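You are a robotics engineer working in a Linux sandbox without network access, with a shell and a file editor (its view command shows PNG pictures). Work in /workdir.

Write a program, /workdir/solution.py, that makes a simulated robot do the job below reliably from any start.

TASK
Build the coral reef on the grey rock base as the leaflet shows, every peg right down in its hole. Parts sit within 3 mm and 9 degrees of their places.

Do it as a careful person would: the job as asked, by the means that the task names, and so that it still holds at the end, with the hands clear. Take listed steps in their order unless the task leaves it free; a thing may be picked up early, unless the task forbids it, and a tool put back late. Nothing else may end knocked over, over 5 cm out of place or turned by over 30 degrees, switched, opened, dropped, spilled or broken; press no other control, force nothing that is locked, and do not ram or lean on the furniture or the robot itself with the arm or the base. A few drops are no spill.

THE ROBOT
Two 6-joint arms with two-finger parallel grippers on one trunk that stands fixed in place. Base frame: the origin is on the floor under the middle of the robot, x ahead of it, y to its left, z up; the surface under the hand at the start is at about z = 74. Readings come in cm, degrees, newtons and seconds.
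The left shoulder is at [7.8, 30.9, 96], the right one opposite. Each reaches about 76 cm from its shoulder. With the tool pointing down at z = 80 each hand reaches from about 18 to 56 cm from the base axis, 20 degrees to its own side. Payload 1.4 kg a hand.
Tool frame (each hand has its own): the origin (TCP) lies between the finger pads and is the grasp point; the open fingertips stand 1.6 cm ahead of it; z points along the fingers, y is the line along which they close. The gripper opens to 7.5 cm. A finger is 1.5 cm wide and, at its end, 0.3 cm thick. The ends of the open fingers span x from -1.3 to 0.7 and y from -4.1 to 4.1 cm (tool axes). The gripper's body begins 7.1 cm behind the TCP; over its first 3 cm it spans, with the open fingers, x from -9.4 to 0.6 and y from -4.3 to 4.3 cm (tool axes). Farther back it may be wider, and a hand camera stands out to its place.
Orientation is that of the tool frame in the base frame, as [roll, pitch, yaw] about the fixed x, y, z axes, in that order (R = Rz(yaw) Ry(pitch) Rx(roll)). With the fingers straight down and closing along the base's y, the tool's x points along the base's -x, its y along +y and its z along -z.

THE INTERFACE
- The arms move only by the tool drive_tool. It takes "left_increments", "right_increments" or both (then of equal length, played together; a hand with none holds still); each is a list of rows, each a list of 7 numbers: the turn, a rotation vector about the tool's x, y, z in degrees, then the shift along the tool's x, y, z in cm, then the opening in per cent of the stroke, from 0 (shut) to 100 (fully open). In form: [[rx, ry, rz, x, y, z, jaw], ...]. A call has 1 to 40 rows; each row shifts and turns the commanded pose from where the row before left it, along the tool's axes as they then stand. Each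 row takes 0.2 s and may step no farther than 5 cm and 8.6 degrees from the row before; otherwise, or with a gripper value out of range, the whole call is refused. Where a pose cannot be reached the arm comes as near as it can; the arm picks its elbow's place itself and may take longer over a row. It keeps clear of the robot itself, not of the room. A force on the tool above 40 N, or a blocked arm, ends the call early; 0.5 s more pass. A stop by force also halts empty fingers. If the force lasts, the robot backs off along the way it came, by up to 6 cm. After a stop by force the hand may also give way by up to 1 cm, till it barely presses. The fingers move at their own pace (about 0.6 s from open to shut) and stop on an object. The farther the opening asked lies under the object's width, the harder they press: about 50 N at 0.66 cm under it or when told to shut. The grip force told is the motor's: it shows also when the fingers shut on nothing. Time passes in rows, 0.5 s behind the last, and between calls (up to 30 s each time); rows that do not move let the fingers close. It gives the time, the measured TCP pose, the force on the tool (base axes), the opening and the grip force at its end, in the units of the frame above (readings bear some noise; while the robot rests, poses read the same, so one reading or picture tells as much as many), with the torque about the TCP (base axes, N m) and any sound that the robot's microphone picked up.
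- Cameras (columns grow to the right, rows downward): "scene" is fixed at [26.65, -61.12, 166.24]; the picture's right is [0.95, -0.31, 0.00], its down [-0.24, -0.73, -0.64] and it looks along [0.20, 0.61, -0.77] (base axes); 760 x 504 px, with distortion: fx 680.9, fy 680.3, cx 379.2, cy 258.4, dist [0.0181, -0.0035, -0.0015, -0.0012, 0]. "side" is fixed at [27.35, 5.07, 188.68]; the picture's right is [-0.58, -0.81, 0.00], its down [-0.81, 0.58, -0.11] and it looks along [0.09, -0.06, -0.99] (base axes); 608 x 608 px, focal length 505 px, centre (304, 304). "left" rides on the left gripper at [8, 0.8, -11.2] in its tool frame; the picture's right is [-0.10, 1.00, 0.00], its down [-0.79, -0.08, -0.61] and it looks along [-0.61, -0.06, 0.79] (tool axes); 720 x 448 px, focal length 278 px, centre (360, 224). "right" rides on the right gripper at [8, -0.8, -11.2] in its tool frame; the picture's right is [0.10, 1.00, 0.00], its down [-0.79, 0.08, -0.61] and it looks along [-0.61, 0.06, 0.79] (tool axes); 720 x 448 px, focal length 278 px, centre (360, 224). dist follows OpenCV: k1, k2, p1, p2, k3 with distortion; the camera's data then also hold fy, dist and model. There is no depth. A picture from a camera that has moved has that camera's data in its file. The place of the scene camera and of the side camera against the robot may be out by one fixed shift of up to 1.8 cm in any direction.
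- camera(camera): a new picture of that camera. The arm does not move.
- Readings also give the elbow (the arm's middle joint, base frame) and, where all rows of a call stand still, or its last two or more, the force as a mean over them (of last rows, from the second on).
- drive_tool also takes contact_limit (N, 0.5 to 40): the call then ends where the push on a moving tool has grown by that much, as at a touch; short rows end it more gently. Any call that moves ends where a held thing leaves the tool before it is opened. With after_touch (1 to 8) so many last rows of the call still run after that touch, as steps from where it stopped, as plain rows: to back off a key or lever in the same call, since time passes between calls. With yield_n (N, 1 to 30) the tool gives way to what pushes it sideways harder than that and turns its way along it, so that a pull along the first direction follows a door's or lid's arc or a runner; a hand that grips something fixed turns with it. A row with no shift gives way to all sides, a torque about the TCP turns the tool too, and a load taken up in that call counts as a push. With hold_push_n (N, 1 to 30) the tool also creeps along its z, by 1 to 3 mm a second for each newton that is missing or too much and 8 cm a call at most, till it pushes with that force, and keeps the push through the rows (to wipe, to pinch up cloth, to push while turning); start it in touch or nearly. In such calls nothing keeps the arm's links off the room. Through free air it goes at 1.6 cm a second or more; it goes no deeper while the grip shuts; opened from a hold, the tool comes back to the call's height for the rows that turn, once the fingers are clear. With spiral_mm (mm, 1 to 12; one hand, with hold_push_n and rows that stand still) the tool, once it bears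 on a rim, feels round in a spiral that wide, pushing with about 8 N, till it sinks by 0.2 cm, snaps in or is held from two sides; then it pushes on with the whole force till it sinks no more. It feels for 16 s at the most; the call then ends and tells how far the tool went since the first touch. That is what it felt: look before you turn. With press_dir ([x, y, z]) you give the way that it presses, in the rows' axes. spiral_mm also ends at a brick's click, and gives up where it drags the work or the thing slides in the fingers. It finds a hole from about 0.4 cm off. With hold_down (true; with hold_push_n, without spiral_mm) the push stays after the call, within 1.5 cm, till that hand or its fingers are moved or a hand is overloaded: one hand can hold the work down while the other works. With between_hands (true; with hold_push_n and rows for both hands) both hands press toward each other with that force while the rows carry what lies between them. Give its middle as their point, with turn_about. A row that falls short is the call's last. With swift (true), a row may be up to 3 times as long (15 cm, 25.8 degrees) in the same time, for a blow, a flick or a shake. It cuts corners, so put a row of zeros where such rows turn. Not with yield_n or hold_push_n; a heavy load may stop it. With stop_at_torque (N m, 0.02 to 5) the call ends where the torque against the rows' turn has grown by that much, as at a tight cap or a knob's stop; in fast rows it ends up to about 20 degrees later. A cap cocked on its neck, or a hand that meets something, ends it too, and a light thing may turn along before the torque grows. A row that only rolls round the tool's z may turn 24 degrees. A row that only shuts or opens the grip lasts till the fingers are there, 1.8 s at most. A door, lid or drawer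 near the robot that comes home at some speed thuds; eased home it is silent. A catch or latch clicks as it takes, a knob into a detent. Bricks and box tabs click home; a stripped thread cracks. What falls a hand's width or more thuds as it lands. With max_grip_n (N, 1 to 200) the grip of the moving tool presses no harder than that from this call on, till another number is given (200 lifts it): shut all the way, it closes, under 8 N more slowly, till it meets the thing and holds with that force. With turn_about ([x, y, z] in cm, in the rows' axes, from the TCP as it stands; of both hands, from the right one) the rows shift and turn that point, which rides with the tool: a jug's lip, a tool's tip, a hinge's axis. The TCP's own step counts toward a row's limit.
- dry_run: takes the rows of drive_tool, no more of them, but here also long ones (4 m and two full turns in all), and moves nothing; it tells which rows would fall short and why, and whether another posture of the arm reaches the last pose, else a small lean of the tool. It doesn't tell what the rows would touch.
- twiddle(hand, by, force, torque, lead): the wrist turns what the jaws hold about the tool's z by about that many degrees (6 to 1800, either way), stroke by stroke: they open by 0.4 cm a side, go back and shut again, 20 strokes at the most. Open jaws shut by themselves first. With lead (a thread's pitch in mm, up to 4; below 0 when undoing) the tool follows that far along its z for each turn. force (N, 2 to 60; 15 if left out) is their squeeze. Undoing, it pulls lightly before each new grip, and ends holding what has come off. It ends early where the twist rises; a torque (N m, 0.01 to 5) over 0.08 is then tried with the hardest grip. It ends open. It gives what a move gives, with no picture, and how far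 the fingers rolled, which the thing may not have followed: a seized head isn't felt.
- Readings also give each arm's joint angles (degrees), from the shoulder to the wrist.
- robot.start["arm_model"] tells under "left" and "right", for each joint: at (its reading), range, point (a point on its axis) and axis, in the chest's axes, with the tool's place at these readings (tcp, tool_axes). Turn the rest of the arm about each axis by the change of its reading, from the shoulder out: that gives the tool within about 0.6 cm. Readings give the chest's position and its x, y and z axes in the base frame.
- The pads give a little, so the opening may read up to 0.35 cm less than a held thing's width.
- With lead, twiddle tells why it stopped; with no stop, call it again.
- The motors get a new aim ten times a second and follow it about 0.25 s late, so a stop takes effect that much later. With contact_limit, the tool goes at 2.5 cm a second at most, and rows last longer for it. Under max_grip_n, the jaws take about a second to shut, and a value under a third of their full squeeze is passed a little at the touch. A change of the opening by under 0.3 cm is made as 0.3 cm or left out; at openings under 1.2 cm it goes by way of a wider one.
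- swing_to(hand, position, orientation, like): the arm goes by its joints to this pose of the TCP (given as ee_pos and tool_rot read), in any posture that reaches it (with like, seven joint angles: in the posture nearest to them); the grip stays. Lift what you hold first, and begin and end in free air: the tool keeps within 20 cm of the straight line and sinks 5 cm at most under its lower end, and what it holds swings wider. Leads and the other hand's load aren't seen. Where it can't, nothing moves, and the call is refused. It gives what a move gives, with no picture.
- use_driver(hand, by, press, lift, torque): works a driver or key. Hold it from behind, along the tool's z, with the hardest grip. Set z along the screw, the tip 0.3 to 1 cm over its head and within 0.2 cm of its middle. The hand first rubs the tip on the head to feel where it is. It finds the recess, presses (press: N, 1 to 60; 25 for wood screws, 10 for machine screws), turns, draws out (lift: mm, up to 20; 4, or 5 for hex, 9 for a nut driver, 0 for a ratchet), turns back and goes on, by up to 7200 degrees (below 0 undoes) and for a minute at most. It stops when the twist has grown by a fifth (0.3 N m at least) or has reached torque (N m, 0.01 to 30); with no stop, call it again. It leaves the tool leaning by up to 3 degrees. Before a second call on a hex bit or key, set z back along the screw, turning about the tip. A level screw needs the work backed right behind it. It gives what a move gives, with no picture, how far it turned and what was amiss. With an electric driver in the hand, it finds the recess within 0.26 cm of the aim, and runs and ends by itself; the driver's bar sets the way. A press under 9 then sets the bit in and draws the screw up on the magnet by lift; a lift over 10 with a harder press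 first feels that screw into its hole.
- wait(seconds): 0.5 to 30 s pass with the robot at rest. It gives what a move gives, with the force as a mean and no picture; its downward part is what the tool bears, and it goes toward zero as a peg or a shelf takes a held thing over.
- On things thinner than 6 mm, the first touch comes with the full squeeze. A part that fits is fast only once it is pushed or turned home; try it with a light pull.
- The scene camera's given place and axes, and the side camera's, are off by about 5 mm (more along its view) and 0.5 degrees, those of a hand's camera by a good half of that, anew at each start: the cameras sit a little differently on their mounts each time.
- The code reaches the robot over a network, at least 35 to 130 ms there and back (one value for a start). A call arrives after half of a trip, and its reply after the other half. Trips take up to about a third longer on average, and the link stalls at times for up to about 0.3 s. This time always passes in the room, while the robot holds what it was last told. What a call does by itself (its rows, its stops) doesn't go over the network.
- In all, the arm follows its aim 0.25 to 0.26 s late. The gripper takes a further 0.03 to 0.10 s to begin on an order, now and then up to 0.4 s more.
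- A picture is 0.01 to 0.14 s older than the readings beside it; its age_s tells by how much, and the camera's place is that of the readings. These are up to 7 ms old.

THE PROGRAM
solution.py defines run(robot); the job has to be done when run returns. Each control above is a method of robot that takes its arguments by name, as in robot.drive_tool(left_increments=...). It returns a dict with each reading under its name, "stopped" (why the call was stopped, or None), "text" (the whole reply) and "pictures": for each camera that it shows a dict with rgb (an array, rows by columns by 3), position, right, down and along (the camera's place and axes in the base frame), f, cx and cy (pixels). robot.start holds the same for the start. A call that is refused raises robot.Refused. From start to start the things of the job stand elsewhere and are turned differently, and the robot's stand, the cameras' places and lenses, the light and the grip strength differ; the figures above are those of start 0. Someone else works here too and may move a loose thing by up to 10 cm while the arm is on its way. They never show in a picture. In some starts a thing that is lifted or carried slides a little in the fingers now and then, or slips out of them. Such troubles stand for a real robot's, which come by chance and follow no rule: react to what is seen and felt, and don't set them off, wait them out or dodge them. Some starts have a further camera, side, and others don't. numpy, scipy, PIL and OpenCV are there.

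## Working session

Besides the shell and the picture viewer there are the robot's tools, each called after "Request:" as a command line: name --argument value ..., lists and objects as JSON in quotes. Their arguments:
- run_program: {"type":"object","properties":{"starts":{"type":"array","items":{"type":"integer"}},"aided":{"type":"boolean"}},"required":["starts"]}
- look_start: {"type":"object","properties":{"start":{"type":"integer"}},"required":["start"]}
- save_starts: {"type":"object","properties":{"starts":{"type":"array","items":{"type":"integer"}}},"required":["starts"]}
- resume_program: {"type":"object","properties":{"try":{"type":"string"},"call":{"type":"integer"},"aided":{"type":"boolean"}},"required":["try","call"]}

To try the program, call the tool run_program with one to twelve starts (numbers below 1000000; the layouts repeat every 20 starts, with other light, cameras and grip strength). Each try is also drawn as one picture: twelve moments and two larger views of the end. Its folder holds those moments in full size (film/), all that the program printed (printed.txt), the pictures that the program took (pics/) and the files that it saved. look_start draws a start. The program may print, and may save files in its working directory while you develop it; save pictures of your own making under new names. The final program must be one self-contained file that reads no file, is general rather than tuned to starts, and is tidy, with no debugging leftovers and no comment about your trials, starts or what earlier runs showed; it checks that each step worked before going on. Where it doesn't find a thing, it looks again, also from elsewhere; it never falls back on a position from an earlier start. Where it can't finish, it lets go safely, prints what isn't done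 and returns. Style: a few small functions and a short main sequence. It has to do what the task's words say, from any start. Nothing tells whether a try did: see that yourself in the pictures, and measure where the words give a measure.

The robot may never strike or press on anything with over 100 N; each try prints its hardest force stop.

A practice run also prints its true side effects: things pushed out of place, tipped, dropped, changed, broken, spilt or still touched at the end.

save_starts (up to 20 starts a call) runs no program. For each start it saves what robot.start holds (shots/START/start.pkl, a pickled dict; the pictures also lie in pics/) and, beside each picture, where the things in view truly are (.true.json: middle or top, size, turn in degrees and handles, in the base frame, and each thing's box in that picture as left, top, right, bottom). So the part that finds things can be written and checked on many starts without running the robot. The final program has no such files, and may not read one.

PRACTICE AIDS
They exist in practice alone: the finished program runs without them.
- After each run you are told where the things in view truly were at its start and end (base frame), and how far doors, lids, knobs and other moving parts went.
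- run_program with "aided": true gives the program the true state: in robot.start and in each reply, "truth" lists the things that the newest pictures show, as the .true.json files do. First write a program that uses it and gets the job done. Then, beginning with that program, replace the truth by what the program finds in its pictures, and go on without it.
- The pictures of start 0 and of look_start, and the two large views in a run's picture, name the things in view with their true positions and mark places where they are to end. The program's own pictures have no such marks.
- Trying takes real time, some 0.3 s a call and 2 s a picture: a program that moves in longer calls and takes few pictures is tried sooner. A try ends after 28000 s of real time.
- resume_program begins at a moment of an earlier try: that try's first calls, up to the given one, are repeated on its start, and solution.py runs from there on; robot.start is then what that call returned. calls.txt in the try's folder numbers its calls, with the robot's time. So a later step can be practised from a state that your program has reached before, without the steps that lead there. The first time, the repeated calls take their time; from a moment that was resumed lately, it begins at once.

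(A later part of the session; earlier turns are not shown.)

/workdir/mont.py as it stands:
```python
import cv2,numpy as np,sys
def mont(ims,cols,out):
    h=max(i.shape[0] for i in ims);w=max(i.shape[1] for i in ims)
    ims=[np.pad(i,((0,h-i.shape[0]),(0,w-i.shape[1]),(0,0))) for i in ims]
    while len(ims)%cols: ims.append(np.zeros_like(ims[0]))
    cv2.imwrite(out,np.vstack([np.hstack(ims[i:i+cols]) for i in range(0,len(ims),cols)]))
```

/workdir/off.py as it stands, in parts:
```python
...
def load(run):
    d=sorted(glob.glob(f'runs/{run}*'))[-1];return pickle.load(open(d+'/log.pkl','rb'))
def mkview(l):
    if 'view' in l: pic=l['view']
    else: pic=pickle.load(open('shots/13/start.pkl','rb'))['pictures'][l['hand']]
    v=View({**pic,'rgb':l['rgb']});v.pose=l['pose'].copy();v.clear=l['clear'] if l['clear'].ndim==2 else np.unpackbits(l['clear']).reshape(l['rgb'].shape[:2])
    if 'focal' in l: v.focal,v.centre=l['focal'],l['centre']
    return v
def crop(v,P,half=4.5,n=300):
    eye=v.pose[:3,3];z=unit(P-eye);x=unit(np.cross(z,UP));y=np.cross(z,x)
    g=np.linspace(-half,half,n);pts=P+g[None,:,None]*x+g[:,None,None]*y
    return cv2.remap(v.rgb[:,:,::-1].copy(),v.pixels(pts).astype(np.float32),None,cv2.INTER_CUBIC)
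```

Request:
run_program --starts '[13,2,5]' --aided true

```text
start 13: the program ran to its end; ended at 563 s after 520 calls; force stops 0; side effects: none; picture: runs/008_start13/film.png
truly, at the start (base frame, cm): rock base middle [50.8, 13.0, 76.6], turned -90.0 degrees; cup coral middle [54.5, 40.5, 77.6], turned -60.0 degrees; tube sponge middle [54.5, 47.5, 79.0], turned -105.0 degrees; tube sponge middle [54.5, -21.5, 79.0], turned -90.0 degrees; staghorn coral middle [46.0, 40.5, 79.1], turned -65.0 degrees; staghorn coral middle [54.5, -14.5, 79.1], turned -75.0 degrees; sea fan middle [46.0, -14.5, 79.1], turned -80.0 degrees; brain coral middle [46.0, 33.5, 77.9], turned -90.0 degrees; sea urchin middle [46.0, 47.5, 77.7], turned -110.0 degrees; sea anemone middle [46.0, -7.5, 77.8], turned -115.0 degrees; plate coral middle [46.0, -21.5, 78.0], turned -70.0 degrees; rock pillar middle [54.5, 33.5, 78.1], turned -75.0 degrees; rock pillar middle [54.5, -7.5, 78.1], turned -120.0 degrees; rock ledge middle [65.0, 13.0, 77.1], turned -90.0 degrees
truly, at the end (base frame, cm): rock base middle [50.8, 13.0, 76.6], turned -90.0 degrees; cup coral middle [54.1, 13.0, 79.0], turned -90.0 degrees; tube sponge middle [53.3, 24.8, 80.4], turned -92.0 degrees; tube sponge middle [53.3, 1.2, 80.4], turned -91.0 degrees; staghorn coral middle [51.4, 23.1, 79.1], turned 50.0 degrees; staghorn coral middle [47.7, 7.9, 79.1], turned 127.0 degrees; sea fan middle [62.6, 5.9, 77.2], turned 149.0 degrees; brain coral middle [47.1, 22.3, 79.3], turned -90.0 degrees; sea urchin middle [46.4, 16.1, 79.1], turned -90.0 degrees; sea anemone middle [46.3, 10.0, 79.2], turned -90.0 degrees; plate coral middle [47.0, 3.3, 79.7], turned -90.0 degrees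; rock pillar middle [54.0, 18.5, 79.5], turned -90.0 degrees; rock pillar middle [54.1, 7.5, 79.5], turned -90.0 degrees; rock ledge middle [54.2, 11.8, 82.7], turned -59.0 degrees; reef ware board middle [57.5, 13.0, 75.3], turned -90.0 degrees
48 1.49 1.48 1.44]
   down 478 F [-0.2, 0.4, 5.5] w 3.33 aim-read [-0.34  0.12 -1.21] off [-0.09 -0.52  0.01  0.17 -0.09  1.44]
   look 113 down l True 162 0.73 innov [-0.03 -0.08  0.02  0.03  0.    0.08] true-est [-0.09  0.05  0.05] yaw -1.1 tilt 1 (est 0.6)
   relax 480 F [0.5, -0.1, 3.1] w 3.33 aim-read [-0.33  0.07 -0.66] off [-0.15 -0.61  0.08  0.18 -0.01  1.54]
   open 481 F [0.9, -0.7, 0.6] w 5.41 aim-read [-0.33 -0.03 -0.71] off [ 0.23 -0.73  0.11  0.19  0.09  1.6 ]
   look 114 open l True 151 0.74 innov [-0.05  0.06 -0.02 -0.01 -0.   -0.03] 
   END sea anemone true-est [ 0.    0.   -0.05] yaw 0.0 tilt 0 (est 0.0)
plate coral right [30.   30.    0.    1.23  0.   51.83  1.71] t 519.8 call 483
   look 115 above r True 177 0.78 innov [ 0.12 -0.02 -0.16  0.04 -0.09  0.04] 
   look 116 pre r True 113 0.80 innov [ 0.   -0.03 -0.02  0.01 -0.02 -0.03] 
   look 117 at r True 41 0.73 innov [ 0.05  0.01  0.18 -0.02  0.06 -0.01] 
   at 493 F [0.4, -0.3, 0.3] w 5.54 aim-read [-0.08 -0.09 -0.06] off [-0.04 -0.03  0.2  -0.    0.01 -0.09]
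   look 118 shut r True 65 0.83 innov [-0.06 -0.03 -0.02  0.01 -0.03 -0.02] 
   shut 495 F [-0.5, 0.6, -0.4] w 3.33 aim-read [ 0.04 -0.13  0.03] off [-0.24  0.24  0.39 -0.11  0.01 -0.19]
   lift 498 F [-0.2, 0.3, -1.1] w 3.33 aim-read [ 0.3  -0.11  0.5 ] off [-0.27  0.92  0.4  -0.38 -0.02  2.35]
   look 119 lift r True 118 0.67 innov [ 0.07  0.07  0.1  -0.03  0.04 -0.01] true-est [0.03 0.02 0.02] yaw -0.1 tilt 1 (est 0.7)
   look 120 over r True 146 0.72 innov [-0.02 -0.14  0.07  0.05 -0.01 -0.07] true-est [-0.07 -0.1   0.07] yaw 0.7 tilt 0 (est 0.4)
   look 121 hover r True 133 0.72 innov [ 0.02 -0.15 -0.02  0.07 -0.01  0.  ] true-est [-0.07 -0.16  0.07] yaw 0.1 tilt 0 (est 0.1)
   hover 508 F [-0.5, -0.8, 0.5] w 3.33 aim-read [ 0.03 -0.02 -0.15] off [-0.13 -0.03 -0.15 -0.04 -0.06  1.36]
   down [1.36 1.13 0.87 0.74 0.7  0.69 0.63]
   down 514 F [-0.3, -0.9, 5.9] w 3.33 aim-read [-0.1  -0.15 -1.23] off [ 0.2  -0.41 -0.2   0.09  0.07  0.63]
   look 122 down r True 100 0.65 innov [ 0.02 -0.03  0.08 -0.01  0.01  0.07] true-est [ 0.01 -0.07  0.09] yaw 0.1 tilt 0 (est 0.4)
   relax 516 F [0.3, 0.3, 2.4] w 3.33 aim-read [-0.12 -0.16 -0.71] off [ 0.25 -0.45 -0.1   0.07  0.09  0.77]
   open 517 F [-0.3, -0.5, 2.2] w 5.54 aim-read [-0.42  0.1  -0.78] off [-0.21 -0.85 -0.54  0.37 -0.17  0.84]
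   look 123 open r True 85 0.64 innov [-0.08 -0.07 -0.09  0.04 -0.05  0.01] 
   END plate coral true-est [ 0.  -0.4  0.3] yaw 0.0 tilt 11 (est 0.0)

start 2: the program ran to its end; ended at 587 s after 553 calls; force stops 0; side effects: none; picture: runs/008_start2/film.png
truly, at the start (base frame, cm): rock base middle [49.9, 13.5, 76.6], turned -91.0 degrees; cup coral middle [54.1, 40.8, 77.6], turned -61.0 degrees; tube sponge middle [54.3, 47.8, 79.0], turned -106.0 degrees; tube sponge middle [52.9, -21.1, 79.0], turned -91.0 degrees; staghorn coral middle [45.6, 41.0, 79.1], turned -66.0 degrees; staghorn coral middle [53.0, -14.1, 79.1], turned -76.0 degrees; sea fan middle [44.5, -14.0, 79.1], turned -81.0 degrees; brain coral middle [45.5, 34.0, 77.9], turned -91.0 degrees; sea urchin middle [45.8, 48.0, 77.7], turned -111.0 degrees; sea anemone middle [44.6, -7.0, 77.8], turned -116.0 degrees; plate coral middle [44.4, -21.0, 78.0], turned -71.0 degrees; rock pillar middle [54.0, 33.8, 78.1], turned -76.0 degrees; rock pillar middle [53.1, -7.1, 78.1], turned -121.0 degrees; rock ledge middle [64.1, 13.1, 77.1], turned -91.0 degrees
truly, at the end (base frame, cm): rock base middle [49.9, 13.5, 76.6], turned -91.0 degrees; cup coral middle [53.2, 13.3, 79.0], turned -91.0 degrees; tube sponge middle [52.6, 25.2, 80.4], turned -92.0 degrees; tube sponge middle [52.1, 1.6, 80.4], turned -92.0 degrees; staghorn coral middle [54.7, 16.8, 79.1], turned -132.0 degrees; staghorn coral middle [49.5, 3.1, 79.0], turned -57.0 degrees; sea fan middle [56.5, 19.7, 79.0], turned 36.0 degrees; brain coral middle [46.3, 22.8, 79.3], turned -91.0 degrees; sea urchin middle [45.4, 16.6, 79.1], turned -90.0 degrees; sea anemone middle [45.3, 10.4, 79.2],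 turned -92.0 degrees; plate coral middle [45.3, 6.8, 79.4], turned 19.0 degrees; rock pillar middle [50.0, 14.9, 79.7], turned 117.0 degrees; rock pillar middle [53.0, 7.8, 79.5], turned -93.0 degrees; rock ledge middle [60.1, 11.3, 77.6], turned -90.0 degrees; reef ware board middle [56.6, 13.3, 75.3], turned -91.0 degrees
73  0.38  0.05 -0.04 -0.06 -0.07]
   down 512 F [-1.0, 0.1, 4.5] w 3.29 aim-read [-0.45 -0.2  -0.91] off [-0.16 -0.25 -0.14  0.07  0.09 -0.07]
   look 113 down l True 108 0.62 innov [-0.04 -0.04  0.09  0.   -0.04  0.01] true-est [-0.13 -0.02  0.15] yaw -0.9 tilt 1 (est 0.3)
   relax 514 F [0.2, -0.2, 1.7] w 3.29 aim-read [-0.46 -0.22 -0.34] off [-0.15 -0.23 -0.11  0.07  0.1  -0.04]
   open 515 F [-1.5, 0.3, 0.5] w 5.4 aim-read [-0.41 -0.23 -0.26] off [-0.04 -0.07 -0.21  0.02  0.11 -0.12]
   look 114 open l True 105 0.67 innov [-0.04 -0.07 -0.02  0.04 -0.03 -0.01] 
   END sea anemone true-est [-0.05 -0.08 -0.05] yaw -1.0 tilt 0 (est 0.0)
plate coral right [30.   30.    0.    1.23  0.   48.49  1.66] t 544.9 call 517
   look 115 above r True 138 0.56 innov [ 0.18 -0.04 -0.17  0.01 -0.04  0.13] 
   look 116 pre r True 103 0.71 innov [ 0.08  0.03  0.05 -0.07 -0.01  0.  ] 
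   look 117 at r True 60 0.77 innov [ 0.01  0.04  0.19 -0.06  0.05 -0.02] 
   at 528 F [0.2, -0.2, -0.2] w 5.59 aim-read [ 0.05 -0.03 -0.04] off [0.01 0.21 0.2  0.04 0.13 0.01]
   look 118 shut r True 58 0.72 innov [ 0.05  0.02  0.12 -0.04  0.07 -0.02] 
   shut 531 F [0.3, -1.1, -0.3] w 3.33 aim-read [ 0.07 -0.03  0.09] off [-0.1   0.03  0.17 -0.02  0.08 -0.14]
   lift 534 F [-1.5, -0.5, -0.5] w 3.33 aim-read [ 0.41 -0.    0.52] off [-0.15  0.19  0.21 -0.38  0.05  2.42]
   look 119 lift r True 107 0.50 innov [-0.04  0.01 -0.04  0.   -0.02 -0.  ] true-est [-0.07 -0.07 -0.07] yaw 0.0 tilt 0 (est 0.2)
   look 120 over r True 136 0.67 innov [-0.14 -0.14  0.22 -0.03  0.09 -0.2 ] true-est [-0.16 -0.23  0.06] yaw -0.2 tilt 0 (est 0.2)
   look 121 hover r True 113 0.59 innov [-0.01 -0.2   0.21  0.01  0.08 -0.01] true-est [-0.09 -0.14 -0.01] yaw -0.0 tilt 0 (est 0.5)
   hover 544 F [0.4, 1.6, 2.5] w 3.33 aim-read [-0.24 -0.46 -0.76] off [ 0.49 -0.8   0.04  0.11  0.19  2.  ]
   down [2.   1.98 1.96 1.94]
   down 547 F [-1.0, 1.2, 5.4] w 3.33 aim-read [-0.59 -0.83 -1.6 ] off [ 1.21 -1.54 -0.01  0.19  0.21  1.94]
   look 122 down r True 99 0.62 innov [ 0.16 -0.09  0.14 -0.02  0.13 -0.  ] true-est [-0.12 -0.2   0.11] yaw -0.0 tilt 2 (est 2.1)
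   relax 549 F [1.8, 1.6, 4.0] w 3.33 aim-read [-0.62 -0.8  -1.09] off [ 1.37 -1.64  0.1   0.18  0.27  2.02]
   open 550 F [0.0, -0.4, 1.5] w 5.51 aim-read [-0.37 -0.61 -0.8 ] off [ 1.03 -1.04  0.09 -0.07  0.09  1.75]
   look 123 open r True 93 0.67 innov [ 0.04 -0.09  0.1   0.01  0.05  0.02] 
   END plate coral true-est [-0.44  0.43  0.7 ] yaw -2.0 tilt 39 (est 0.0)

start 5: the program ran to its end; ended at 585 s after 554 calls; force stops 0; side effects: none; picture: runs/008_start5/film.png
truly, at the start (base frame, cm): rock base middle [49.4, 14.1, 76.6], turned -89.0 degrees; cup coral middle [52.6, 41.6, 77.6], turned -59.0 degrees; tube sponge middle [52.5, 48.6, 79.0], turned -104.0 degrees; tube sponge middle [53.7, -20.4, 79.0], turned -89.0 degrees; staghorn coral middle [44.1, 41.4, 79.1], turned -64.0 degrees; staghorn coral middle [53.6, -13.4, 79.1], turned -74.0 degrees; sea fan middle [45.1, -13.5, 79.1], turned -79.0 degrees; brain coral middle [44.3, 34.4, 77.9], turned -89.0 degrees; sea urchin middle [44.0, 48.4, 77.7], turned -109.0 degrees; sea anemone middle [45.0, -6.5, 77.8], turned -114.0 degrees; plate coral middle [45.3, -20.6, 78.0], turned -69.0 degrees; rock pillar middle [52.8, 34.6, 78.1], turned -74.0 degrees; rock pillar middle [53.5, -6.4, 78.1], turned -119.0 degrees; rock ledge middle [63.6, 14.3, 77.1], turned -89.0 degrees
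truly, at the end (base frame, cm): rock base middle [49.4, 14.1, 76.6], turned -89.0 degrees; cup coral middle [52.7, 14.1, 79.0], turned -89.0 degrees; tube sponge middle [51.7, 25.8, 80.4], turned -90.0 degrees; tube sponge middle [52.1, 2.3, 80.4], turned -90.0 degrees; staghorn coral middle [51.1, 19.5, 79.0], turned -36.0 degrees; staghorn coral middle [50.7, 12.9, 80.6], turned 74.0 degrees; sea fan middle [57.8, 21.3, 77.9], turned -21.0 degrees; brain coral middle [45.5, 23.3, 79.3], turned -88.0 degrees; sea urchin middle [44.9, 17.1, 79.1], turned -89.0 degrees; sea anemone middle [45.0, 10.8, 79.2], turned -89.0 degrees; plate coral middle [45.8, 4.7, 79.4], turned -90.0 degrees; rock pillar middle [48.7, 21.1, 79.7], turned 128.0 degrees; rock pillar middle [52.7, 8.6, 79.5], turned -88.0 degrees; rock ledge middle [61.0, 13.8, 77.4], turned -89.0 degrees; reef ware board middle [56.1, 14.2, 75.3], turned -89.0 degrees
05 F [-0.3, -0.6, 6.0] w 3.22 aim-read [-0.15 -0.04 -1.19] off [-0.04 -0.17 -0.01  0.05  0.02 -0.08]
   look 113 down l True 152 0.77 innov [-0.01 -0.12  0.09  0.05 -0.03  0.04] true-est [-0.06  0.06  0.09] yaw -0.1 tilt 3 (est 0.2)
   relax 507 F [-1.0, 0.1, 2.2] w 3.22 aim-read [-0.14 -0.01 -0.62] off [-0.01 -0.25  0.09  0.07 -0.01 -0.02]
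   open 508 F [0.4, -0.2, 0.5] w 5.43 aim-read [-0.18  0.06 -0.53] off [-0.05 -0.5   0.08  0.11 -0.08 -0.11]
   look 114 open l True 138 0.79 innov [-0.04  0.02  0.11  0.02  0.05 -0.03] 
   END sea anemone true-est [ 0.05 -0.12 -0.05] yaw 0.0 tilt 0 (est 0.0)
plate coral right [30.   30.    0.    1.23  0.   49.31  1.67] t 535.1 call 510
   look 115 above r True 186 0.78 innov [ 0.01 -0.    0.02 -0.14 -0.07  0.08] 
   look 116 pre r True 124 0.82 innov [-0.11  0.    0.04 -0.06 -0.03 -0.01] 
   look 117 at r True 63 0.89 innov [ 0.08  0.06  0.26 -0.05  0.07 -0.03] 
   at 521 F [-0.1, 0.1, 0.5] w 5.52 aim-read [-0.05 -0.09 -0.43] off [ 0.18 -0.34  0.37 -0.03  0.15  0.  ]
   look 118 shut r True 73 0.81 innov [ 0.02  0.02  0.25 -0.06  0.1  -0.03] 
   shut 526 F [-0.8, 0.3, -0.1] w 3.3 aim-read [ 0.17 -0.09 -0.18] off [ 0.14  0.47  0.13 -0.06  0.04  0.03]
   lift 529 F [-0.3, -0.5, -1.0] w 3.3 aim-read [ 0.33 -0.09  0.28] off [ 0.19  0.56  0.06 -0.22  0.04  2.56]
   look 119 lift r True 139 0.64 innov [ 0.    0.07  0.07 -0.03  0.03  0.  ] true-est [ 0.02 -0.12 -0.04] yaw 0.1 tilt 0 (est 0.2)
   look 120 over r True 162 0.79 innov [-0.13 -0.11  0.06  0.06 -0.05 -0.03] true-est [-0.01 -0.18  0.02] yaw -0.2 tilt 0 (est 0.5)
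   look 121 hover r True 134 0.70 innov [-0.05 -0.06  0.17  0.    0.01 -0.04] true-est [-0.06 -0.15  0.07] yaw 0.0 tilt 0 (est 0.1)
   hover 539 F [-2.3, -2.5, 1.2] w 3.3 aim-read [ 0.35 -0.14 -0.28] off [-0.15 -0.05 -0.08 -0.07  0.02  1.44]
   down [ 1.44  1.18  0.95  0.85  0.36  0.08 -0.11 -0.12 -0.13 -0.14]
   down 548 F [-3.0, -1.5, 5.7] w 3.3 aim-read [-0.1  -0.17 -1.4 ] off [ 0.26 -0.61 -0.13  0.25 -0.01 -0.14]
   look 122 down r True 91 0.61 innov [ 0.02 -0.16  0.29 -0.06  0.13  0.05] true-est [-0.12 -0.16  0.09] yaw -0.1 tilt 0 (est 0.8)
   relax 550 F [-1.1, -1.3, 1.8] w 3.3 aim-read [-0.04 -0.26 -0.84] off [ 0.24 -0.76  0.15  0.12  0.2  -0.04]
   open 551 F [-0.2, 0.6, 0.8] w 5.6 aim-read [-0.02 -0.25 -0.61] off [ 0.36 -0.81  0.2   0.11  0.19 -0.26]
   look 123 open r True 82 0.68 innov [-0.02  0.01 -0.03  0.01 -0.03 -0.04] 
   END plate coral true-est [ 0.04 -0.04  0.  ] yaw -1.0 tilt 0 (est 0.0)
```

```bash
cd /workdir; for s in 13 2 5; do echo "== $s"; grep -E "^[a-z]|END|STOP|TEXT|down \[|ledge fit" runs/008_start$s/printed.txt | cut -c1-200; done
```

```text
== 13
cup coral left [30.   25.    0.    2.22  0.   36.31  1.78] t 9.0 call 5
   down [ 1.42  1.08  0.8   0.51  0.23 -0.03 -0.09 -0.1  -0.13]
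   END cup coral true-est [0. 0. 0.] yaw 0.0 tilt 0 (est 0.0)
rock pillar left [-45.    25.     0.     1.76   0.    47.18   2.  ] t 48.3 call 43
   down [ 1.47  1.18  0.98  0.59  0.35 -0.05 -0.07 -0.09 -0.13]
   END rock pillar true-est [0. 0. 0.] yaw 0.0 tilt 0 (est 0.0)
rock pillar right [30.   35.    0.    1.17  0.   22.64  1.68] t 88.9 call 84
   down [ 1.52  1.47  0.91  0.88  0.47  0.16 -0.02 -0.03 -0.04 -0.07]
   END rock pillar true-est [0. 0. 0.] yaw 0.0 tilt 0 (est 0.0)
tube sponge left [-30.    25.     0.     1.54   0.    28.5    1.78] t 132.1 call 124
   down [ 1.36  1.03  0.78  0.64  0.36  0.01 -0.11 -0.13 -0.15 -0.19]
   END tube sponge true-est [0.1 0.  0. ] yaw -1.0 tilt 0 (est 0.0)
tube sponge right [45.   25.    0.    1.83  0.   21.25  1.82] t 175.0 call 163
   down [ 1.34  1.13  0.91  0.46  0.4   0.03 -0.07 -0.08 -0.09]
   END tube sponge true-est [0. 0. 0.] yaw -1.0 tilt 0 (est 0.0)
rock ledge left [-90.    40.   -15.     1.99  15.    17.87   1.59] t 217.2 call 202
   ledge fit 49 0.875 [-0.   -2.61 -7.83  0.26 -0.   -0.68] [0.19 1.08 0.15 0.05 0.11 0.03] true-est [ 0.   -0.26 -0.14] yaw -0.5 tilt 14 (est 13.3)
   down [2.16 2.13 2.06 1.9  1.76 1.71 1.57 1.38 1.2  1.09 0.99 0.96 0.91 0.88]
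   END rock ledge true-est [ 0.1 -0.7  1.1] yaw 7.0 tilt 0 (est 0.0)
sea fan left [-75.    35.     0.     0.89   0.    30.58   1.78] t 283.4 call 257
   down [2.11 2.12 2.11 2.1 ]
  TEXT 289 ['heard: thud']
   END sea fan true-est [ 8.7 -7.2 -9.7] yaw 241.0 tilt 117 (est 0.0)
staghorn coral left [-75.    30.     0.     0.78   0.    22.56   1.83] t 319.0 call 291
   down [2.09 2.1  2.   1.54 1.5  1.49 1.46]
   END staghorn coral true-est [-0.5  0.6 -0.4] yaw 12.0 tilt 17 (est 0.0)
staghorn coral right [75.   45.    0.    0.79  0.   19.79  1.96] t 358.0 call 328
   down [1.36 1.42 1.17 1.16 1.14 1.12]
   END staghorn coral true-est [-6.9  1.1 -7.8] yaw 228.0 tilt 99 (est 0.0)
sea urchin left [ 0.   25.    0.    2.17  0.   51.85  1.94] t 402.7 call 367
   down [ 1.39  1.16  0.87  0.69  0.35  0.11 -0.12 -0.15 -0.17 -0.17]
   END sea urchin true-est [0.1 0.  0. ] yaw 0.0 tilt 0 (est 0.0)
brain coral left [-30.    25.     0.     1.09   0.    58.02   1.93] t 449.6 call 410
   down [ 1.42  1.06  0.79  0.57  0.29 -0.03 -0.06 -0.08 -0.1 ]
   END brain coral true-est [ 0.1   0.   -0.05] yaw 0.0 tilt 0 (est 0.0)
sea anemone left [30.   30.    0.    1.35  0.   30.41  2.  ] t 485.8 call 449
   down [1.48 1.49 1.48 1.44]
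   END sea anemone true-est [ 0.    0.   -0.05] yaw 0.0 tilt 0 (est 0.0)
plate coral right [30.   30.    0.    1.23  0.   51.83  1.71] t 519.8 call 483
   down [1.36 1.13 0.87 0.74 0.7  0.69 0.63]
   END plate coral true-est [ 0.  -0.4  0.3] yaw 0.0 tilt 11 (est 0.0)
== 2
cup coral left [30.   25.    0.    2.22  0.   33.33  1.78] t 10.3 call 5
   down [1.42 1.1  0.87 0.6  0.14 0.12 0.11 0.09]
   END cup coral true-est [ 0.   -0.04  0.  ] yaw -1.0 tilt 0 (est 0.0)
rock pillar left [-45.    25.     0.     1.76   0.    42.37   2.  ] t 52.2 call 45
   down [1.59 1.21 1.01 0.75 0.48 0.04 0.03 0.01 0.02]
   END rock pillar true-est [ 0.   -0.14  0.  ] yaw 0.0 tilt 0 (est 0.0)
rock pillar left [ 0.   40.    0.    0.8   0.   33.69  1.75] t 91.8 call 85
   down [ 1.39  1.13  0.93  0.88  0.21  0.06  0.04  0.03 -0.02]
   END rock pillar true-est [-0.   -0.04  0.  ] yaw 0.0 tilt 0 (est 0.0)
tube sponge left [-30.    30.     0.     1.72   0.    25.05   1.65] t 130.7 call 124
   down [ 1.48  1.17  0.84  0.51  0.31 -0.03 -0.07 -0.09 -0.09]
   END tube sponge true-est [-0.01 -0.06  0.  ] yaw -1.0 tilt 0 (est 0.0)
tube sponge right [30.   30.    0.    1.56  0.   34.29  1.66] t 172.0 call 164
   down [1.2  1.08 0.91 0.59 0.26 0.05 0.02 0.02 0.  ]
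   END tube sponge true-est [ 0.01 -0.06  0.  ] yaw -1.0 tilt 0 (est 0.0)
rock ledge left [-90.    40.   -18.     1.88  18.    20.28   1.59] t 217.6 call 207
  STOP 229 drive_tool stopped in row 4 (left hand): the held thing left the tool; the commanded pose is now the measured one | time: 253.3 left_ee_pos: [62.91, 12.94, 80.08] left_tool_rot: [165.2, 37.
   ledge fit 10 0.2777777777777778 [ 5.    3.18 -4.96  0.22  0.11 -0.25] [0.49 4.2  2.64 0.24 0.29 0.08] true-est [ 1.15 -0.12 -1.36] yaw -4.8 tilt 0 (est 9.1)
   down [1.55 1.51 1.47 1.38 1.24 1.25 1.23]
   END rock ledge true-est [ 1.7  -0.94 -0.8 ] yaw -3.0 tilt 30 (est 0.0)
sea fan left [-75.    35.     0.     0.89   0.    24.83   1.75] t 276.8 call 255
   down [ 1.54  1.3   0.83  0.65  0.44  0.14 -0.28 -0.46 -0.85 -1.12 -1.41 -1.68 -1.95 -2.01]
   END sea fan true-est [ 0.8   1.96 -2.5 ] yaw 22.0 tilt 30 (est 0.0)
staghorn coral left [-75.    35.     0.     0.78   0.    20.92   1.77] t 323.0 call 301
   down [ 1.5   1.29  0.86  0.56  0.2   0.09 -0.22 -0.53 -0.7  -0.95 -1.35 -1.48 -1.87 -2.08]
   END staghorn coral true-est [ 1.5  -2.64 -7.8 ] yaw -41.0 tilt 99 (est 0.0)
staghorn coral right [75.   45.    0.    0.79  0.   16.89  1.97] t 369.2 call 346
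   down [ 1.46  1.47  1.5   1.29  1.08  0.67  0.32  0.24 -0.14 -0.39 -0.72 -1.11 -1.11 -1.19]
   END staghorn coral true-est [-3.89 -3.75 -7.9 ] yaw 18.0 tilt 100 (est 0.0)
sea urchin left [ 0.   25.    0.    2.17  0.   46.62  1.9 ] t 421.1 call 392
   down [ 1.45  1.23  0.84  0.66  0.4   0.18 -0.13 -0.14 -0.16 -0.19]
   END sea urchin true-est [-0.05 -0.08  0.  ] yaw 1.0 tilt 0 (est 0.0)
brain coral left [-30.    25.     0.     1.09   0.    53.11   1.93] t 467.8 call 436
   down [ 1.39  1.15  0.87  0.57  0.27  0.05  0.01 -0.01 -0.02]
   END brain coral true-est [ 0.04 -0.06 -0.05] yaw 0.0 tilt 0 (est 0.0)
sea anemone left [30.   30.    0.    1.35  0.   26.57  1.99] t 504.2 call 475
   down [ 1.53  1.39  0.98  0.73  0.38  0.05 -0.04 -0.06 -0.07]
   END sea anemone true-est [-0.05 -0.08 -0.05] yaw -1.0 tilt 0 (est 0.0)
plate coral right [30.   30.    0.    1.23  0.   48.49  1.66] t 544.9 call 517
   down [2.   1.98 1.96 1.94]
   END plate coral true-est [-0.44  0.43  0.7 ] yaw -2.0 tilt 39 (est 0.0)
== 5
cup coral left [30.   25.    0.    2.22  0.   34.31  1.79] t 9.1 call 5
   down [1.47 1.29 0.96 0.75 0.21 0.1  0.09 0.07]
   END cup coral true-est [ 0.   -0.06  0.  ] yaw 0.0 tilt 0 (est 0.0)
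rock pillar left [-45.    25.     0.     1.76   0.    45.69   2.  ] t 48.6 call 43
   down [ 1.44  1.25  0.92  0.57  0.28 -0.01 -0.03 -0.04 -0.08]
   END rock pillar true-est [ 0.1  -0.06  0.  ] yaw 0.0 tilt 0 (est 0.0)
rock pillar left [ 0.   35.    0.    0.8   0.   24.96  1.83] t 88.5 call 83
   down [ 1.39  1.19  0.93  0.82  0.36  0.03 -0.05 -0.05 -0.07]
   END rock pillar true-est [ 0.1  -0.06  0.  ] yaw 0.0 tilt 0 (est 0.0)
tube sponge left [-30.    25.     0.     1.54   0.    27.28   1.78] t 128.4 call 123
   down [ 1.38  1.01  0.92  0.54  0.16  0.   -0.02 -0.04 -0.05]
   END tube sponge true-est [ 0.11 -0.14  0.  ] yaw -1.0 tilt 0 (est 0.0)
tube sponge right [30.   30.    0.    1.56  0.   33.48  1.65] t 170.2 call 164
   down [ 1.43  1.28  0.96  0.68  0.42  0.1   0.03  0.01 -0.01]
   END tube sponge true-est [ 0.09 -0.04  0.  ] yaw -1.0 tilt 0 (est 0.0)
rock ledge left [-90.    40.   -15.     1.99  15.    22.     1.59] t 212.2 call 203
   ledge fit 55 0.9821428571428571 [-0.04 -0.63 -7.44  0.24  0.09 -0.87] [0.17 0.96 0.14 0.04 0.1  0.03] true-est [-0.01 -0.35 -0.15] yaw -0.6 tilt 12 (est 11.9)
   down [1.47 1.27 0.76 0.51 0.47 0.47 0.43]
   END rock ledge true-est [ 8.4  -0.36 -5.3 ] yaw 0.0 tilt 90 (est 0.0)
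sea fan left [-75.    35.     0.     0.89   0.    29.75   1.79] t 267.4 call 250
   down [ 1.24  1.06  1.01  0.74  0.67  0.25  0.01 -0.24 -0.58 -0.82 -1.15 -1.35 -1.63 -1.95]
   END sea fan true-est [ 5.2   7.14 -8.9 ] yaw 68.0 tilt 108 (est 0.0)
staghorn coral left [-75.    30.     0.     0.78   0.    21.62   1.83] t 313.5 call 295
   down [ 1.47  1.2   0.91  0.45  0.2  -0.09 -0.54 -0.73 -1.01 -1.36 -1.71 -1.9  -2.11 -2.38]
   END staghorn coral true-est [-1.39 -0.65 -7.9 ] yaw 53.0 tilt 100 (est 0.0)
staghorn coral right [75.   45.    0.    0.79  0.   14.02  1.96] t 360.5 call 341
   down [ 1.47  1.22  1.    0.42  0.19 -0.03 -0.29 -0.41 -0.93 -1.19 -1.25 -1.23 -1.25]
   END staghorn coral true-est [-2.    4.74 -6.2 ] yaw 164.0 tilt 115 (est 0.0)
sea urchin left [ 0.   25.    0.    2.17  0.   50.1   1.94] t 410.8 call 386
   down [ 1.51  1.24  0.98  0.75  0.38 -0.02 -0.04 -0.06 -0.07]
   END sea urchin true-est [ 0.05 -0.02  0.  ] yaw 0.0 tilt 0 (est 0.0)
brain coral left [-30.    25.     0.     1.09   0.    56.34   1.93] t 455.7 call 428
   down [ 1.53  1.47  1.16  0.88  0.56  0.17  0.01 -0.03 -0.03 -0.05]
   END brain coral true-est [ 0.06 -0.03 -0.05] yaw 1.0 tilt 0 (est 0.0)
sea anemone left [30.   30.    0.    1.35  0.   30.43  2.  ] t 494.0 call 468
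   down [ 1.49  1.16  0.97  0.5   0.24 -0.04 -0.05 -0.08 -0.08]
   END sea anemone true-est [ 0.05 -0.12 -0.05] yaw 0.0 tilt 0 (est 0.0)
plate coral right [30.   30.    0.    1.23  0.   49.31  1.67] t 535.1 call 510
   down [ 1.44  1.18  0.95  0.85  0.36  0.08 -0.11 -0.12 -0.13 -0.14]
   END plate coral true-est [ 0.04 -0.04  0.  ] yaw -1.0 tilt 0 (est 0.0)
```

View /workdir/runs/008_start13/film.png

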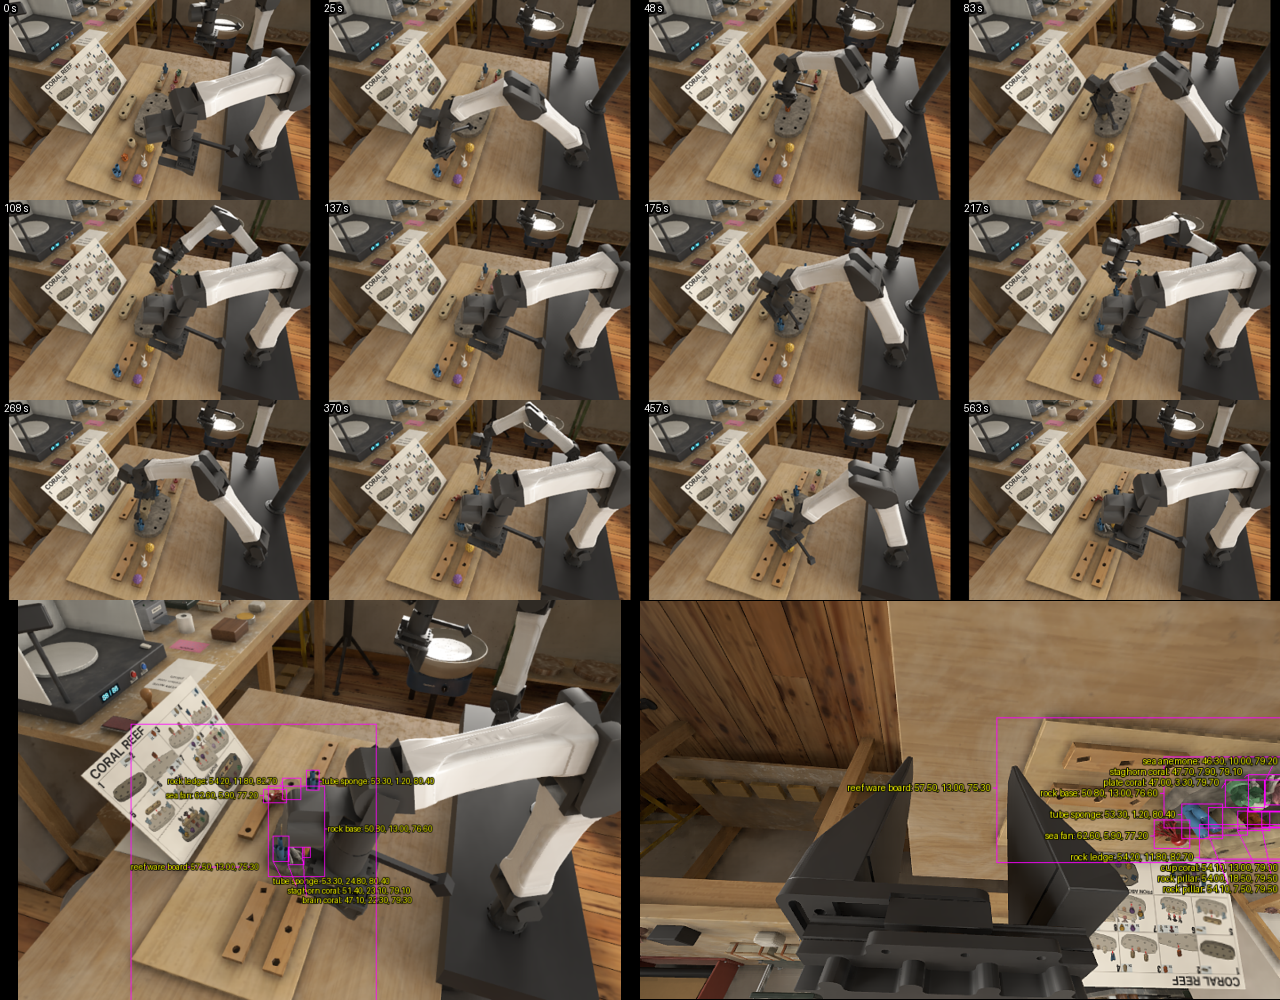

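```bash
cd /workdir && ls -la --time-style=full-iso runs/008_start*/printed.txt runs/008_start*/pics/000_left.png; for s in 13 2 5; do echo "== $s"; sed -n '/^rock ledge/,/^sea fan/p' runs/008_start$s/printed.txt | cut -c1-220; done
```

```text
-rw-r--r-- 1 agent agent 445135 1970-01-01 00:00:00.000000000 +0000 runs/008_start13/pics/000_left.png
-rw-r--r-- 1 agent agent  25727 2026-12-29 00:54:02.534800015 +0000 runs/008_start13/printed.txt
-rw-r--r-- 1 agent agent 444441 1970-01-01 00:00:00.000000000 +0000 runs/008_start2/pics/000_left.png
-rw-r--r-- 1 agent agent  26239 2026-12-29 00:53:02.362797815 +0000 runs/008_start2/printed.txt
-rw-r--r-- 1 agent agent 471108 1970-01-01 00:00:00.000000000 +0000 runs/008_start5/pics/000_left.png
-rw-r--r-- 1 agent agent  25974 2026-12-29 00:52:35.470796832 +0000 runs/008_start5/printed.txt
== 13
rock ledge left [-90.    40.   -15.     1.99  15.    17.87   1.59] t 217.2 call 202
   look 47 above l True 84 0.76 innov [ 0.22  0.19 -0.   -0.12  0.12 -0.22] 
   look 48 pre l True 56 0.90 innov [-0.11  0.02  0.06  0.   -0.01  0.03] 
   look 49 at l True 33 0.87 innov [-0.09  0.01 -0.22 -0.07 -0.17  0.04] 
   at 213 F [0.2, 0.1, 1.2] w 6.11 aim-read [-0.12  0.15 -0.43] off [-0.1   0.1  -0.3   0.02 -0.2   0.11]
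   look 50 shut l True 30 0.73 innov [ 0.17 -0.08 -0.21 -0.03 -0.03 -0.04] 
   shut 219 F [1.6, 0.4, 0.2] w 4.99 aim-read [0.14 0.19 0.09] off [ 0.06 -0.11 -0.09  0.11  0.05  0.15]
   lift 220 F [2.6, -0.5, 0.5] w 4.96 aim-read [0.26 0.18 0.76] off [ 0.21 -0.24 -0.32 -0.01  0.06  0.28]
   look 51 lift l False 30 0.73 innov [ 0.17 -0.08 -0.21 -0.03 -0.03 -0.04] true-est [ 0.07 -0.   -0.07] yaw 1.0 tilt 1 (est 0.2)
   lift 222 F [1.5, -0.1, -2.7] w 4.83 aim-read [0.45 0.1  1.16] off [ 0.58  0.25 -0.41 -0.2   0.17  0.7 ]
   look 52 lift l False 30 0.73 innov [ 0.17 -0.08 -0.21 -0.03 -0.03 -0.04] true-est [ 0.17 -0.08 -0.3 ] yaw 0.2 tilt 6 (est 0.7)
   lift 224 F [3.5, -0.5, -1.3] w 4.74 aim-read [ 0.79 -0.01  1.84] off [ 0.78  1.3  -0.25 -0.52  0.28  1.45]
   look 53 lift l False 30 0.73 innov [ 0.17 -0.08 -0.21 -0.03 -0.03 -0.04] true-est [ 0.34 -0.23 -0.84] yaw 0.1 tilt 14 (est 1.6)
   lift 225 F [3.5, -0.5, -1.3] w 4.74 aim-read [0.76 0.02 1.79] off [ 0.84  1.33 -0.25 -0.49  0.26  1.5 ]
   look 54 lift l False 30 0.73 innov [ 0.17 -0.08 -0.21 -0.03 -0.03 -0.04] true-est [ 0.34 -0.23 -0.83] yaw 0.1 tilt 14 (est 1.6)
   hard 228 F [-1.0, 0.2, -4.2] w 4.61 aim-read [ 0.84 -0.03  1.86] off [ 1.02  0.91 -1.23 -0.57  0.31  1.43]
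   look 55 hard l False 30 0.73 innov [ 0.17 -0.08 -0.21 -0.03 -0.03 -0.04] true-est [ 0.39 -0.24 -0.81] yaw 1.1 tilt 14 (est 1.5)
   look 56 snap l False 30 0.73 innov [ 0.17 -0.08 -0.21 -0.03 -0.03 -0.04] true-est [ 0.25 -0.25 -0.83] yaw -8.3 tilt 14 (est 10.7)
   ledge fit 49 0.875 [-0.   -2.61 -7.83  0.26 -0.   -0.68] [0.19 1.08 0.15 0.05 0.11 0.03] true-est [ 0.   -0.26 -0.14] yaw -0.5 tilt 14 (est 13.3)
   look 57 over l True 76 0.59 innov [ 0.15 -0.1   0.14  0.08  0.08 -0.07] true-est [-0.01 -0.3  -0.22] yaw 8.5 tilt 8 (est 3.0)
   look 58 hover l True 75 0.59 innov [ 0.1  -0.08  0.12  0.06  0.08 -0.01] true-est [-0.02 -0.33 -0.19] yaw 7.7 tilt 9 (est 0.4)
   hover 239 F [-2.0, 1.4, 0.5] w 4.35 aim-read [ 0.27 -0.56  0.23] off [-0.23 -0.73  0.17  0.04  0.01  2.16]
   down [2.16 2.13 2.06 1.9  1.76 1.71 1.57 1.38 1.2  1.09 0.99 0.96 0.91 0.88]
   down 252 F [0.2, 0.8, 6.7] w 4.35 aim-read [-0.39  0.89 -2.43] off [-4.42 -2.72 -0.51  0.11 -0.2   0.88]
   look 59 down l True 69 0.52 innov [-0.22 -0.1  -0.14 -0.03 -0.25  0.25] true-est [-0.09  0.04 -0.14] yaw 7.6 tilt 0 (est 5.4)
   relax 254 F [-0.8, -0.7, 4.4] w 4.35 aim-read [-0.34  0.88 -1.86] off [-4.7  -3.07 -0.8  -0.01 -0.5   1.16]
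   open 255 F [0.5, -0.8, -0.5] w 6.14 aim-read [-0.31  0.98 -1.95] off [-4.89 -3.09 -0.68 -0.03 -0.6   1.25]
   look 60 open l True 74 0.49 innov [ 0.16 -0.07  0.    0.03  0.04 -0.08] 
   END rock ledge true-est [ 0.1 -0.7  1.1] yaw 7.0 tilt 0 (est 0.0)
sea fan left [-75.    35.     0.     0.89   0.    30.58   1.78] t 283.4 call 257
== 2
rock ledge left [-90.    40.   -18.     1.88  18.    20.28   1.59] t 217.6 call 207
   look 47 above l True 69 0.66 innov [ 0.11 -0.12  0.07  0.04  0.11  0.05] 
   look 48 pre l True 46 0.77 innov [ 0.07 -0.06  0.09  0.04  0.06 -0.01] 
   look 49 at l False 46 0.77 innov [ 0.07 -0.06  0.09  0.04  0.06 -0.01] 
   at 219 F [-5.9, 0.3, -0.2] w 6.14 aim-read [-0.18 -0.1  -0.35] off [-0.13  0.36  0.17 -0.04  0.04 -0.26]
   look 50 shut l True 16 0.84 innov [ 0.08 -0.13  0.06  0.07  0.08  0.01] 
   shut 224 F [0.0, 0.2, 0.0] w 5.11 aim-read [-0.23 -0.04 -0.42] off [ 0.04 -0.27 -0.51  0.16  0.1   0.13]
   lift 225 F [-0.5, 0.1, -1.0] w 5.07 aim-read [-0.14 -0.04  0.23] off [ 0.14  0.02 -0.53  0.08  0.1   0.27]
   look 51 lift l False 16 0.84 innov [ 0.08 -0.13  0.06  0.07  0.08  0.01] true-est [-0.02 -0.11 -0.03] yaw -0.0 tilt 3 (est 0.4)
   lift 227 F [2.3, -1.1, -2.3] w 5.03 aim-read [-0.06 -0.03  0.84] off [ 0.23  0.41 -0.5  -0.03  0.06  0.46]
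   look 52 lift l False 16 0.84 innov [ 0.08 -0.13  0.06  0.07  0.08  0.01] true-est [ 0.07 -0.12 -0.12] yaw -0.1 tilt 4 (est 0.7)
  STOP 229 drive_tool stopped in row 4 (left hand): the held thing left the tool; the commanded pose is now the measured one | time: 253.3 left_ee_pos: [62.91, 12.94, 80.08] left_tool_rot: [165.2, 37.8, 89.3] left_force:
   lift 229 F [-3.8, -0.4, -0.1] w 2.44 aim-read [0. 0. 0.] off [-0.04  3.14 -0.4  -1.04 -0.12  2.02]
   look 53 lift l False 16 0.84 innov [ 0.08 -0.13  0.06  0.07  0.08  0.01] true-est [ 1.26  0.04 -1.89] yaw -0.2 tilt 0 (est 3.4)
   lift 230 F [-3.8, -0.4, -0.1] w 2.44 aim-read [-0.04 -0.05 -0.01] off [-0.12  3.15 -0.33 -1.01 -0.09  2.03]
   look 54 lift l False 16 0.84 innov [ 0.08 -0.13  0.06  0.07  0.08  0.01] true-est [ 1.38  0.02 -1.8 ] yaw -0.2 tilt 0 (est 3.6)
   hard 233 F [-0.6, 1.1, 0.2] w 1.74 aim-read [ 0.26 -0.14  0.25] off [ 0.15  3.36 -1.08 -1.31 -0.    1.78]
   look 55 hard l False 16 0.84 innov [ 0.08 -0.13  0.06  0.07  0.08  0.01] true-est [ 1.56 -0.04 -1.6 ] yaw 0.5 tilt 0 (est 3.7)
   look 56 snap l False 16 0.84 innov [ 0.08 -0.13  0.06  0.07  0.08  0.01] true-est [ 1.39 -0.05 -1.61] yaw -10.6 tilt 0 (est 10.4)
   ledge fit 10 0.2777777777777778 [ 5.    3.18 -4.96  0.22  0.11 -0.25] [0.49 4.2  2.64 0.24 0.29 0.08] true-est [ 1.15 -0.12 -1.36] yaw -4.8 tilt 0 (est 9.1)
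   look 57 over l True 67 0.58 innov [ 0.12 -0.28  0.13  0.17  0.04 -0.05] true-est [ 1.48 -0.33 -1.72] yaw -4.2 tilt 8 (est 2.9)
   look 58 hover l True 57 0.44 innov [ 0.02 -0.03  0.14  0.04  0.06  0.03] true-est [ 1.28 -0.37 -1.84] yaw -3.4 tilt 7 (est 2.6)
   hover 244 F [-1.8, 0.9, -1.2] w 1.7 aim-read [ 0.49 -0.39  0.41] off [-0.61  2.29  0.12 -0.63 -0.12  1.55]
   down [1.55 1.51 1.47 1.38 1.24 1.25 1.23]
   down 250 F [2.0, -0.3, 3.4] w 1.7 aim-read [-0.75  0.3  -1.05] off [-2.04 -1.07  0.05  0.31 -0.18  1.23]
   look 59 down l True 51 0.43 innov [-0.2  -0.02 -0.07 -0.01 -0.16  0.06] true-est [ 1.3  -0.62 -1.69] yaw -3.0 tilt 19 (est 2.5)
   relax 252 F [2.2, -0.5, 1.4] w 1.7 aim-read [-0.72  0.27 -0.48] off [-2.24 -1.02 -0.09  0.23 -0.33  1.3 ]
   open 253 F [-0.3, -0.4, 0.0] w 6.14 aim-read [-0.5   0.14 -0.25] off [-1.91 -0.51 -0.02  0.01 -0.21  1.07]
   look 60 open l False 51 0.43 innov [-0.2  -0.02 -0.07 -0.01 -0.16  0.06] 
   END rock ledge true-est [ 1.7  -0.94 -0.8 ] yaw -3.0 tilt 30 (est 0.0)
sea fan left [-75.    35.     0.     0.89   0.    24.83   1.75] t 276.8 call 255
== 5
rock ledge left [-90.    40.   -15.     1.99  15.    22.     1.59] t 212.2 call 203
   look 47 above l True 87 0.79 innov [ 0.2  -0.06  0.19  0.04  0.15 -0.02] 
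   look 48 pre l True 52 0.84 innov [ 0.02 -0.04  0.09  0.04  0.02 -0.03] 
   look 49 at l True 16 1.00 innov [ 0.04 -0.01 -0.    0.01  0.01 -0.03] 
   at 214 F [-1.6, 0.9, -0.3] w 6.13 aim-read [-0.08 -0.11 -0.3 ] off [-0.06  0.21 -0.46 -0.15 -0.09 -0.14]
   look 50 shut l True 14 0.74 innov [ 0.12 -0.12 -0.01  0.04  0.03 -0.02] 
   shut 219 F [1.8, -0.3, 0.9] w 5.07 aim-read [-0.16 -0.05 -0.15] off [-0.   -0.44  0.21  0.15  0.01 -0.06]
   lift 220 F [2.4, -0.5, -1.5] w 5.01 aim-read [-0.17 -0.04  0.53] off [ 0.13 -0.45  0.01  0.15 -0.    0.06]
   look 51 lift l False 14 0.74 innov [ 0.12 -0.12 -0.01  0.04  0.03 -0.02] true-est [ 0.05 -0.02 -0.  ] yaw 1.1 tilt 1 (est 0.1)
   lift 222 F [1.8, -0.1, -3.1] w 4.82 aim-read [ 0.06 -0.13  0.86] off [ 0.66 -0.02 -0.47 -0.09  0.07  0.54]
   look 52 lift l False 14 0.74 innov [ 0.12 -0.12 -0.01  0.04  0.03 -0.02] true-est [ 0.17 -0.09 -0.32] yaw 0.7 tilt 7 (est 0.7)
   lift 224 F [1.3, -0.6, -2.5] w 4.73 aim-read [ 0.34 -0.25  1.48] off [ 0.91  0.97 -0.4  -0.38  0.18  1.33]
   look 53 lift l False 14 0.74 innov [ 0.12 -0.12 -0.01  0.04  0.03 -0.02] true-est [ 0.36 -0.24 -0.97] yaw 0.5 tilt 12 (est 1.6)
   lift 225 F [1.3, -0.6, -2.5] w 4.73 aim-read [ 0.33 -0.26  1.5 ] off [ 0.84  0.94 -0.35 -0.37  0.18  1.32]
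   look 54 lift l False 14 0.74 innov [ 0.12 -0.12 -0.01  0.04  0.03 -0.02] true-est [ 0.36 -0.23 -0.97] yaw 0.6 tilt 12 (est 1.6)
   hard 228 F [2.2, 1.4, -2.2] w 4.59 aim-read [ 0.36 -0.27  1.45] off [ 1.17  0.36 -1.56 -0.4   0.19  1.37]
   look 55 hard l False 14 0.74 innov [ 0.12 -0.12 -0.01  0.04  0.03 -0.02] true-est [ 0.37 -0.23 -1.02] yaw 1.7 tilt 12 (est 1.4)
   look 56 snap l False 14 0.74 innov [ 0.12 -0.12 -0.01  0.04  0.03 -0.02] true-est [ 0.22 -0.24 -1.03] yaw -8.0 tilt 12 (est 11.3)
   ledge fit 55 0.9821428571428571 [-0.04 -0.63 -7.44  0.24  0.09 -0.87] [0.17 0.96 0.14 0.04 0.1  0.03] true-est [-0.01 -0.35 -0.15] yaw -0.6 tilt 12 (est 11.9)
   look 57 over l True 77 0.59 innov [ 0.06  0.06  0.05  0.02 -0.05 -0.1 ] true-est [ 0.1  -0.46 -0.15] yaw 7.8 tilt 7 (est 2.3)
   look 58 hover l True 71 0.54 innov [-0.01  0.01  0.01  0.   -0.03 -0.01] true-est [ 0.05 -0.51 -0.15] yaw 6.9 tilt 8 (est 0.2)
   hover 239 F [0.4, 0.2, -2.4] w 4.34 aim-read [ 0.46 -0.71  0.82] off [ 0.15 -0.16  0.14 -0.06  0.01  1.47]
   down [1.47 1.27 0.76 0.51 0.47 0.47 0.43]
   down 245 F [1.3, 0.0, 1.2] w 4.34 aim-read [ 0.25 -0.53  0.06] off [-0.46 -0.89  0.02  0.18 -0.13  0.43]
   look 59 down l True 66 0.52 innov [-0.17  0.01 -0.1  -0.03 -0.11  0.05] true-est [ 0.12 -0.52 -0.09] yaw 7.1 tilt 9 (est 1.2)
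   relax 247 F [-0.8, -0.7, -2.7] w 4.34 aim-read [ 0.27 -0.49  0.63] off [-0.62 -0.87 -0.09  0.13 -0.26  0.51]
   open 248 F [0.3, -0.7, -0.9] w 6.13 aim-read [-0.07 -0.32  0.24] off [-1.45 -1.61 -0.38  0.47 -0.43  0.9 ]
   look 60 open l True 62 0.45 innov [-0.06 -0.03 -0.07  0.01 -0.06  0.03] 
   END rock ledge true-est [ 8.4  -0.36 -5.3 ] yaw 0.0 tilt 90 (est 0.0)
sea fan left [-75.    35.     0.     0.89   0.    29.75   1.79] t 267.4 call 250
```

```bash
cd /workdir
python3 - <<'EOF'
exec(open('off.py').read())
L=load('008_start13');ims=[]
for i,l in enumerate(L):
    if l['tag']=='over':
        v=mkview(l);P=(l['tool']@l['held'])[:3,3]
        im=crop(v,P+[0,0,.3],2.2 if l['part']!=5 else 6,300);cv2.putText(im,f"{i} p{l['part']}",(3,14),0,.5,(0,255,255),1);ims.append(im)
mont(ims,5,'v/a.png')
EOF
```

```text
(no output)
```

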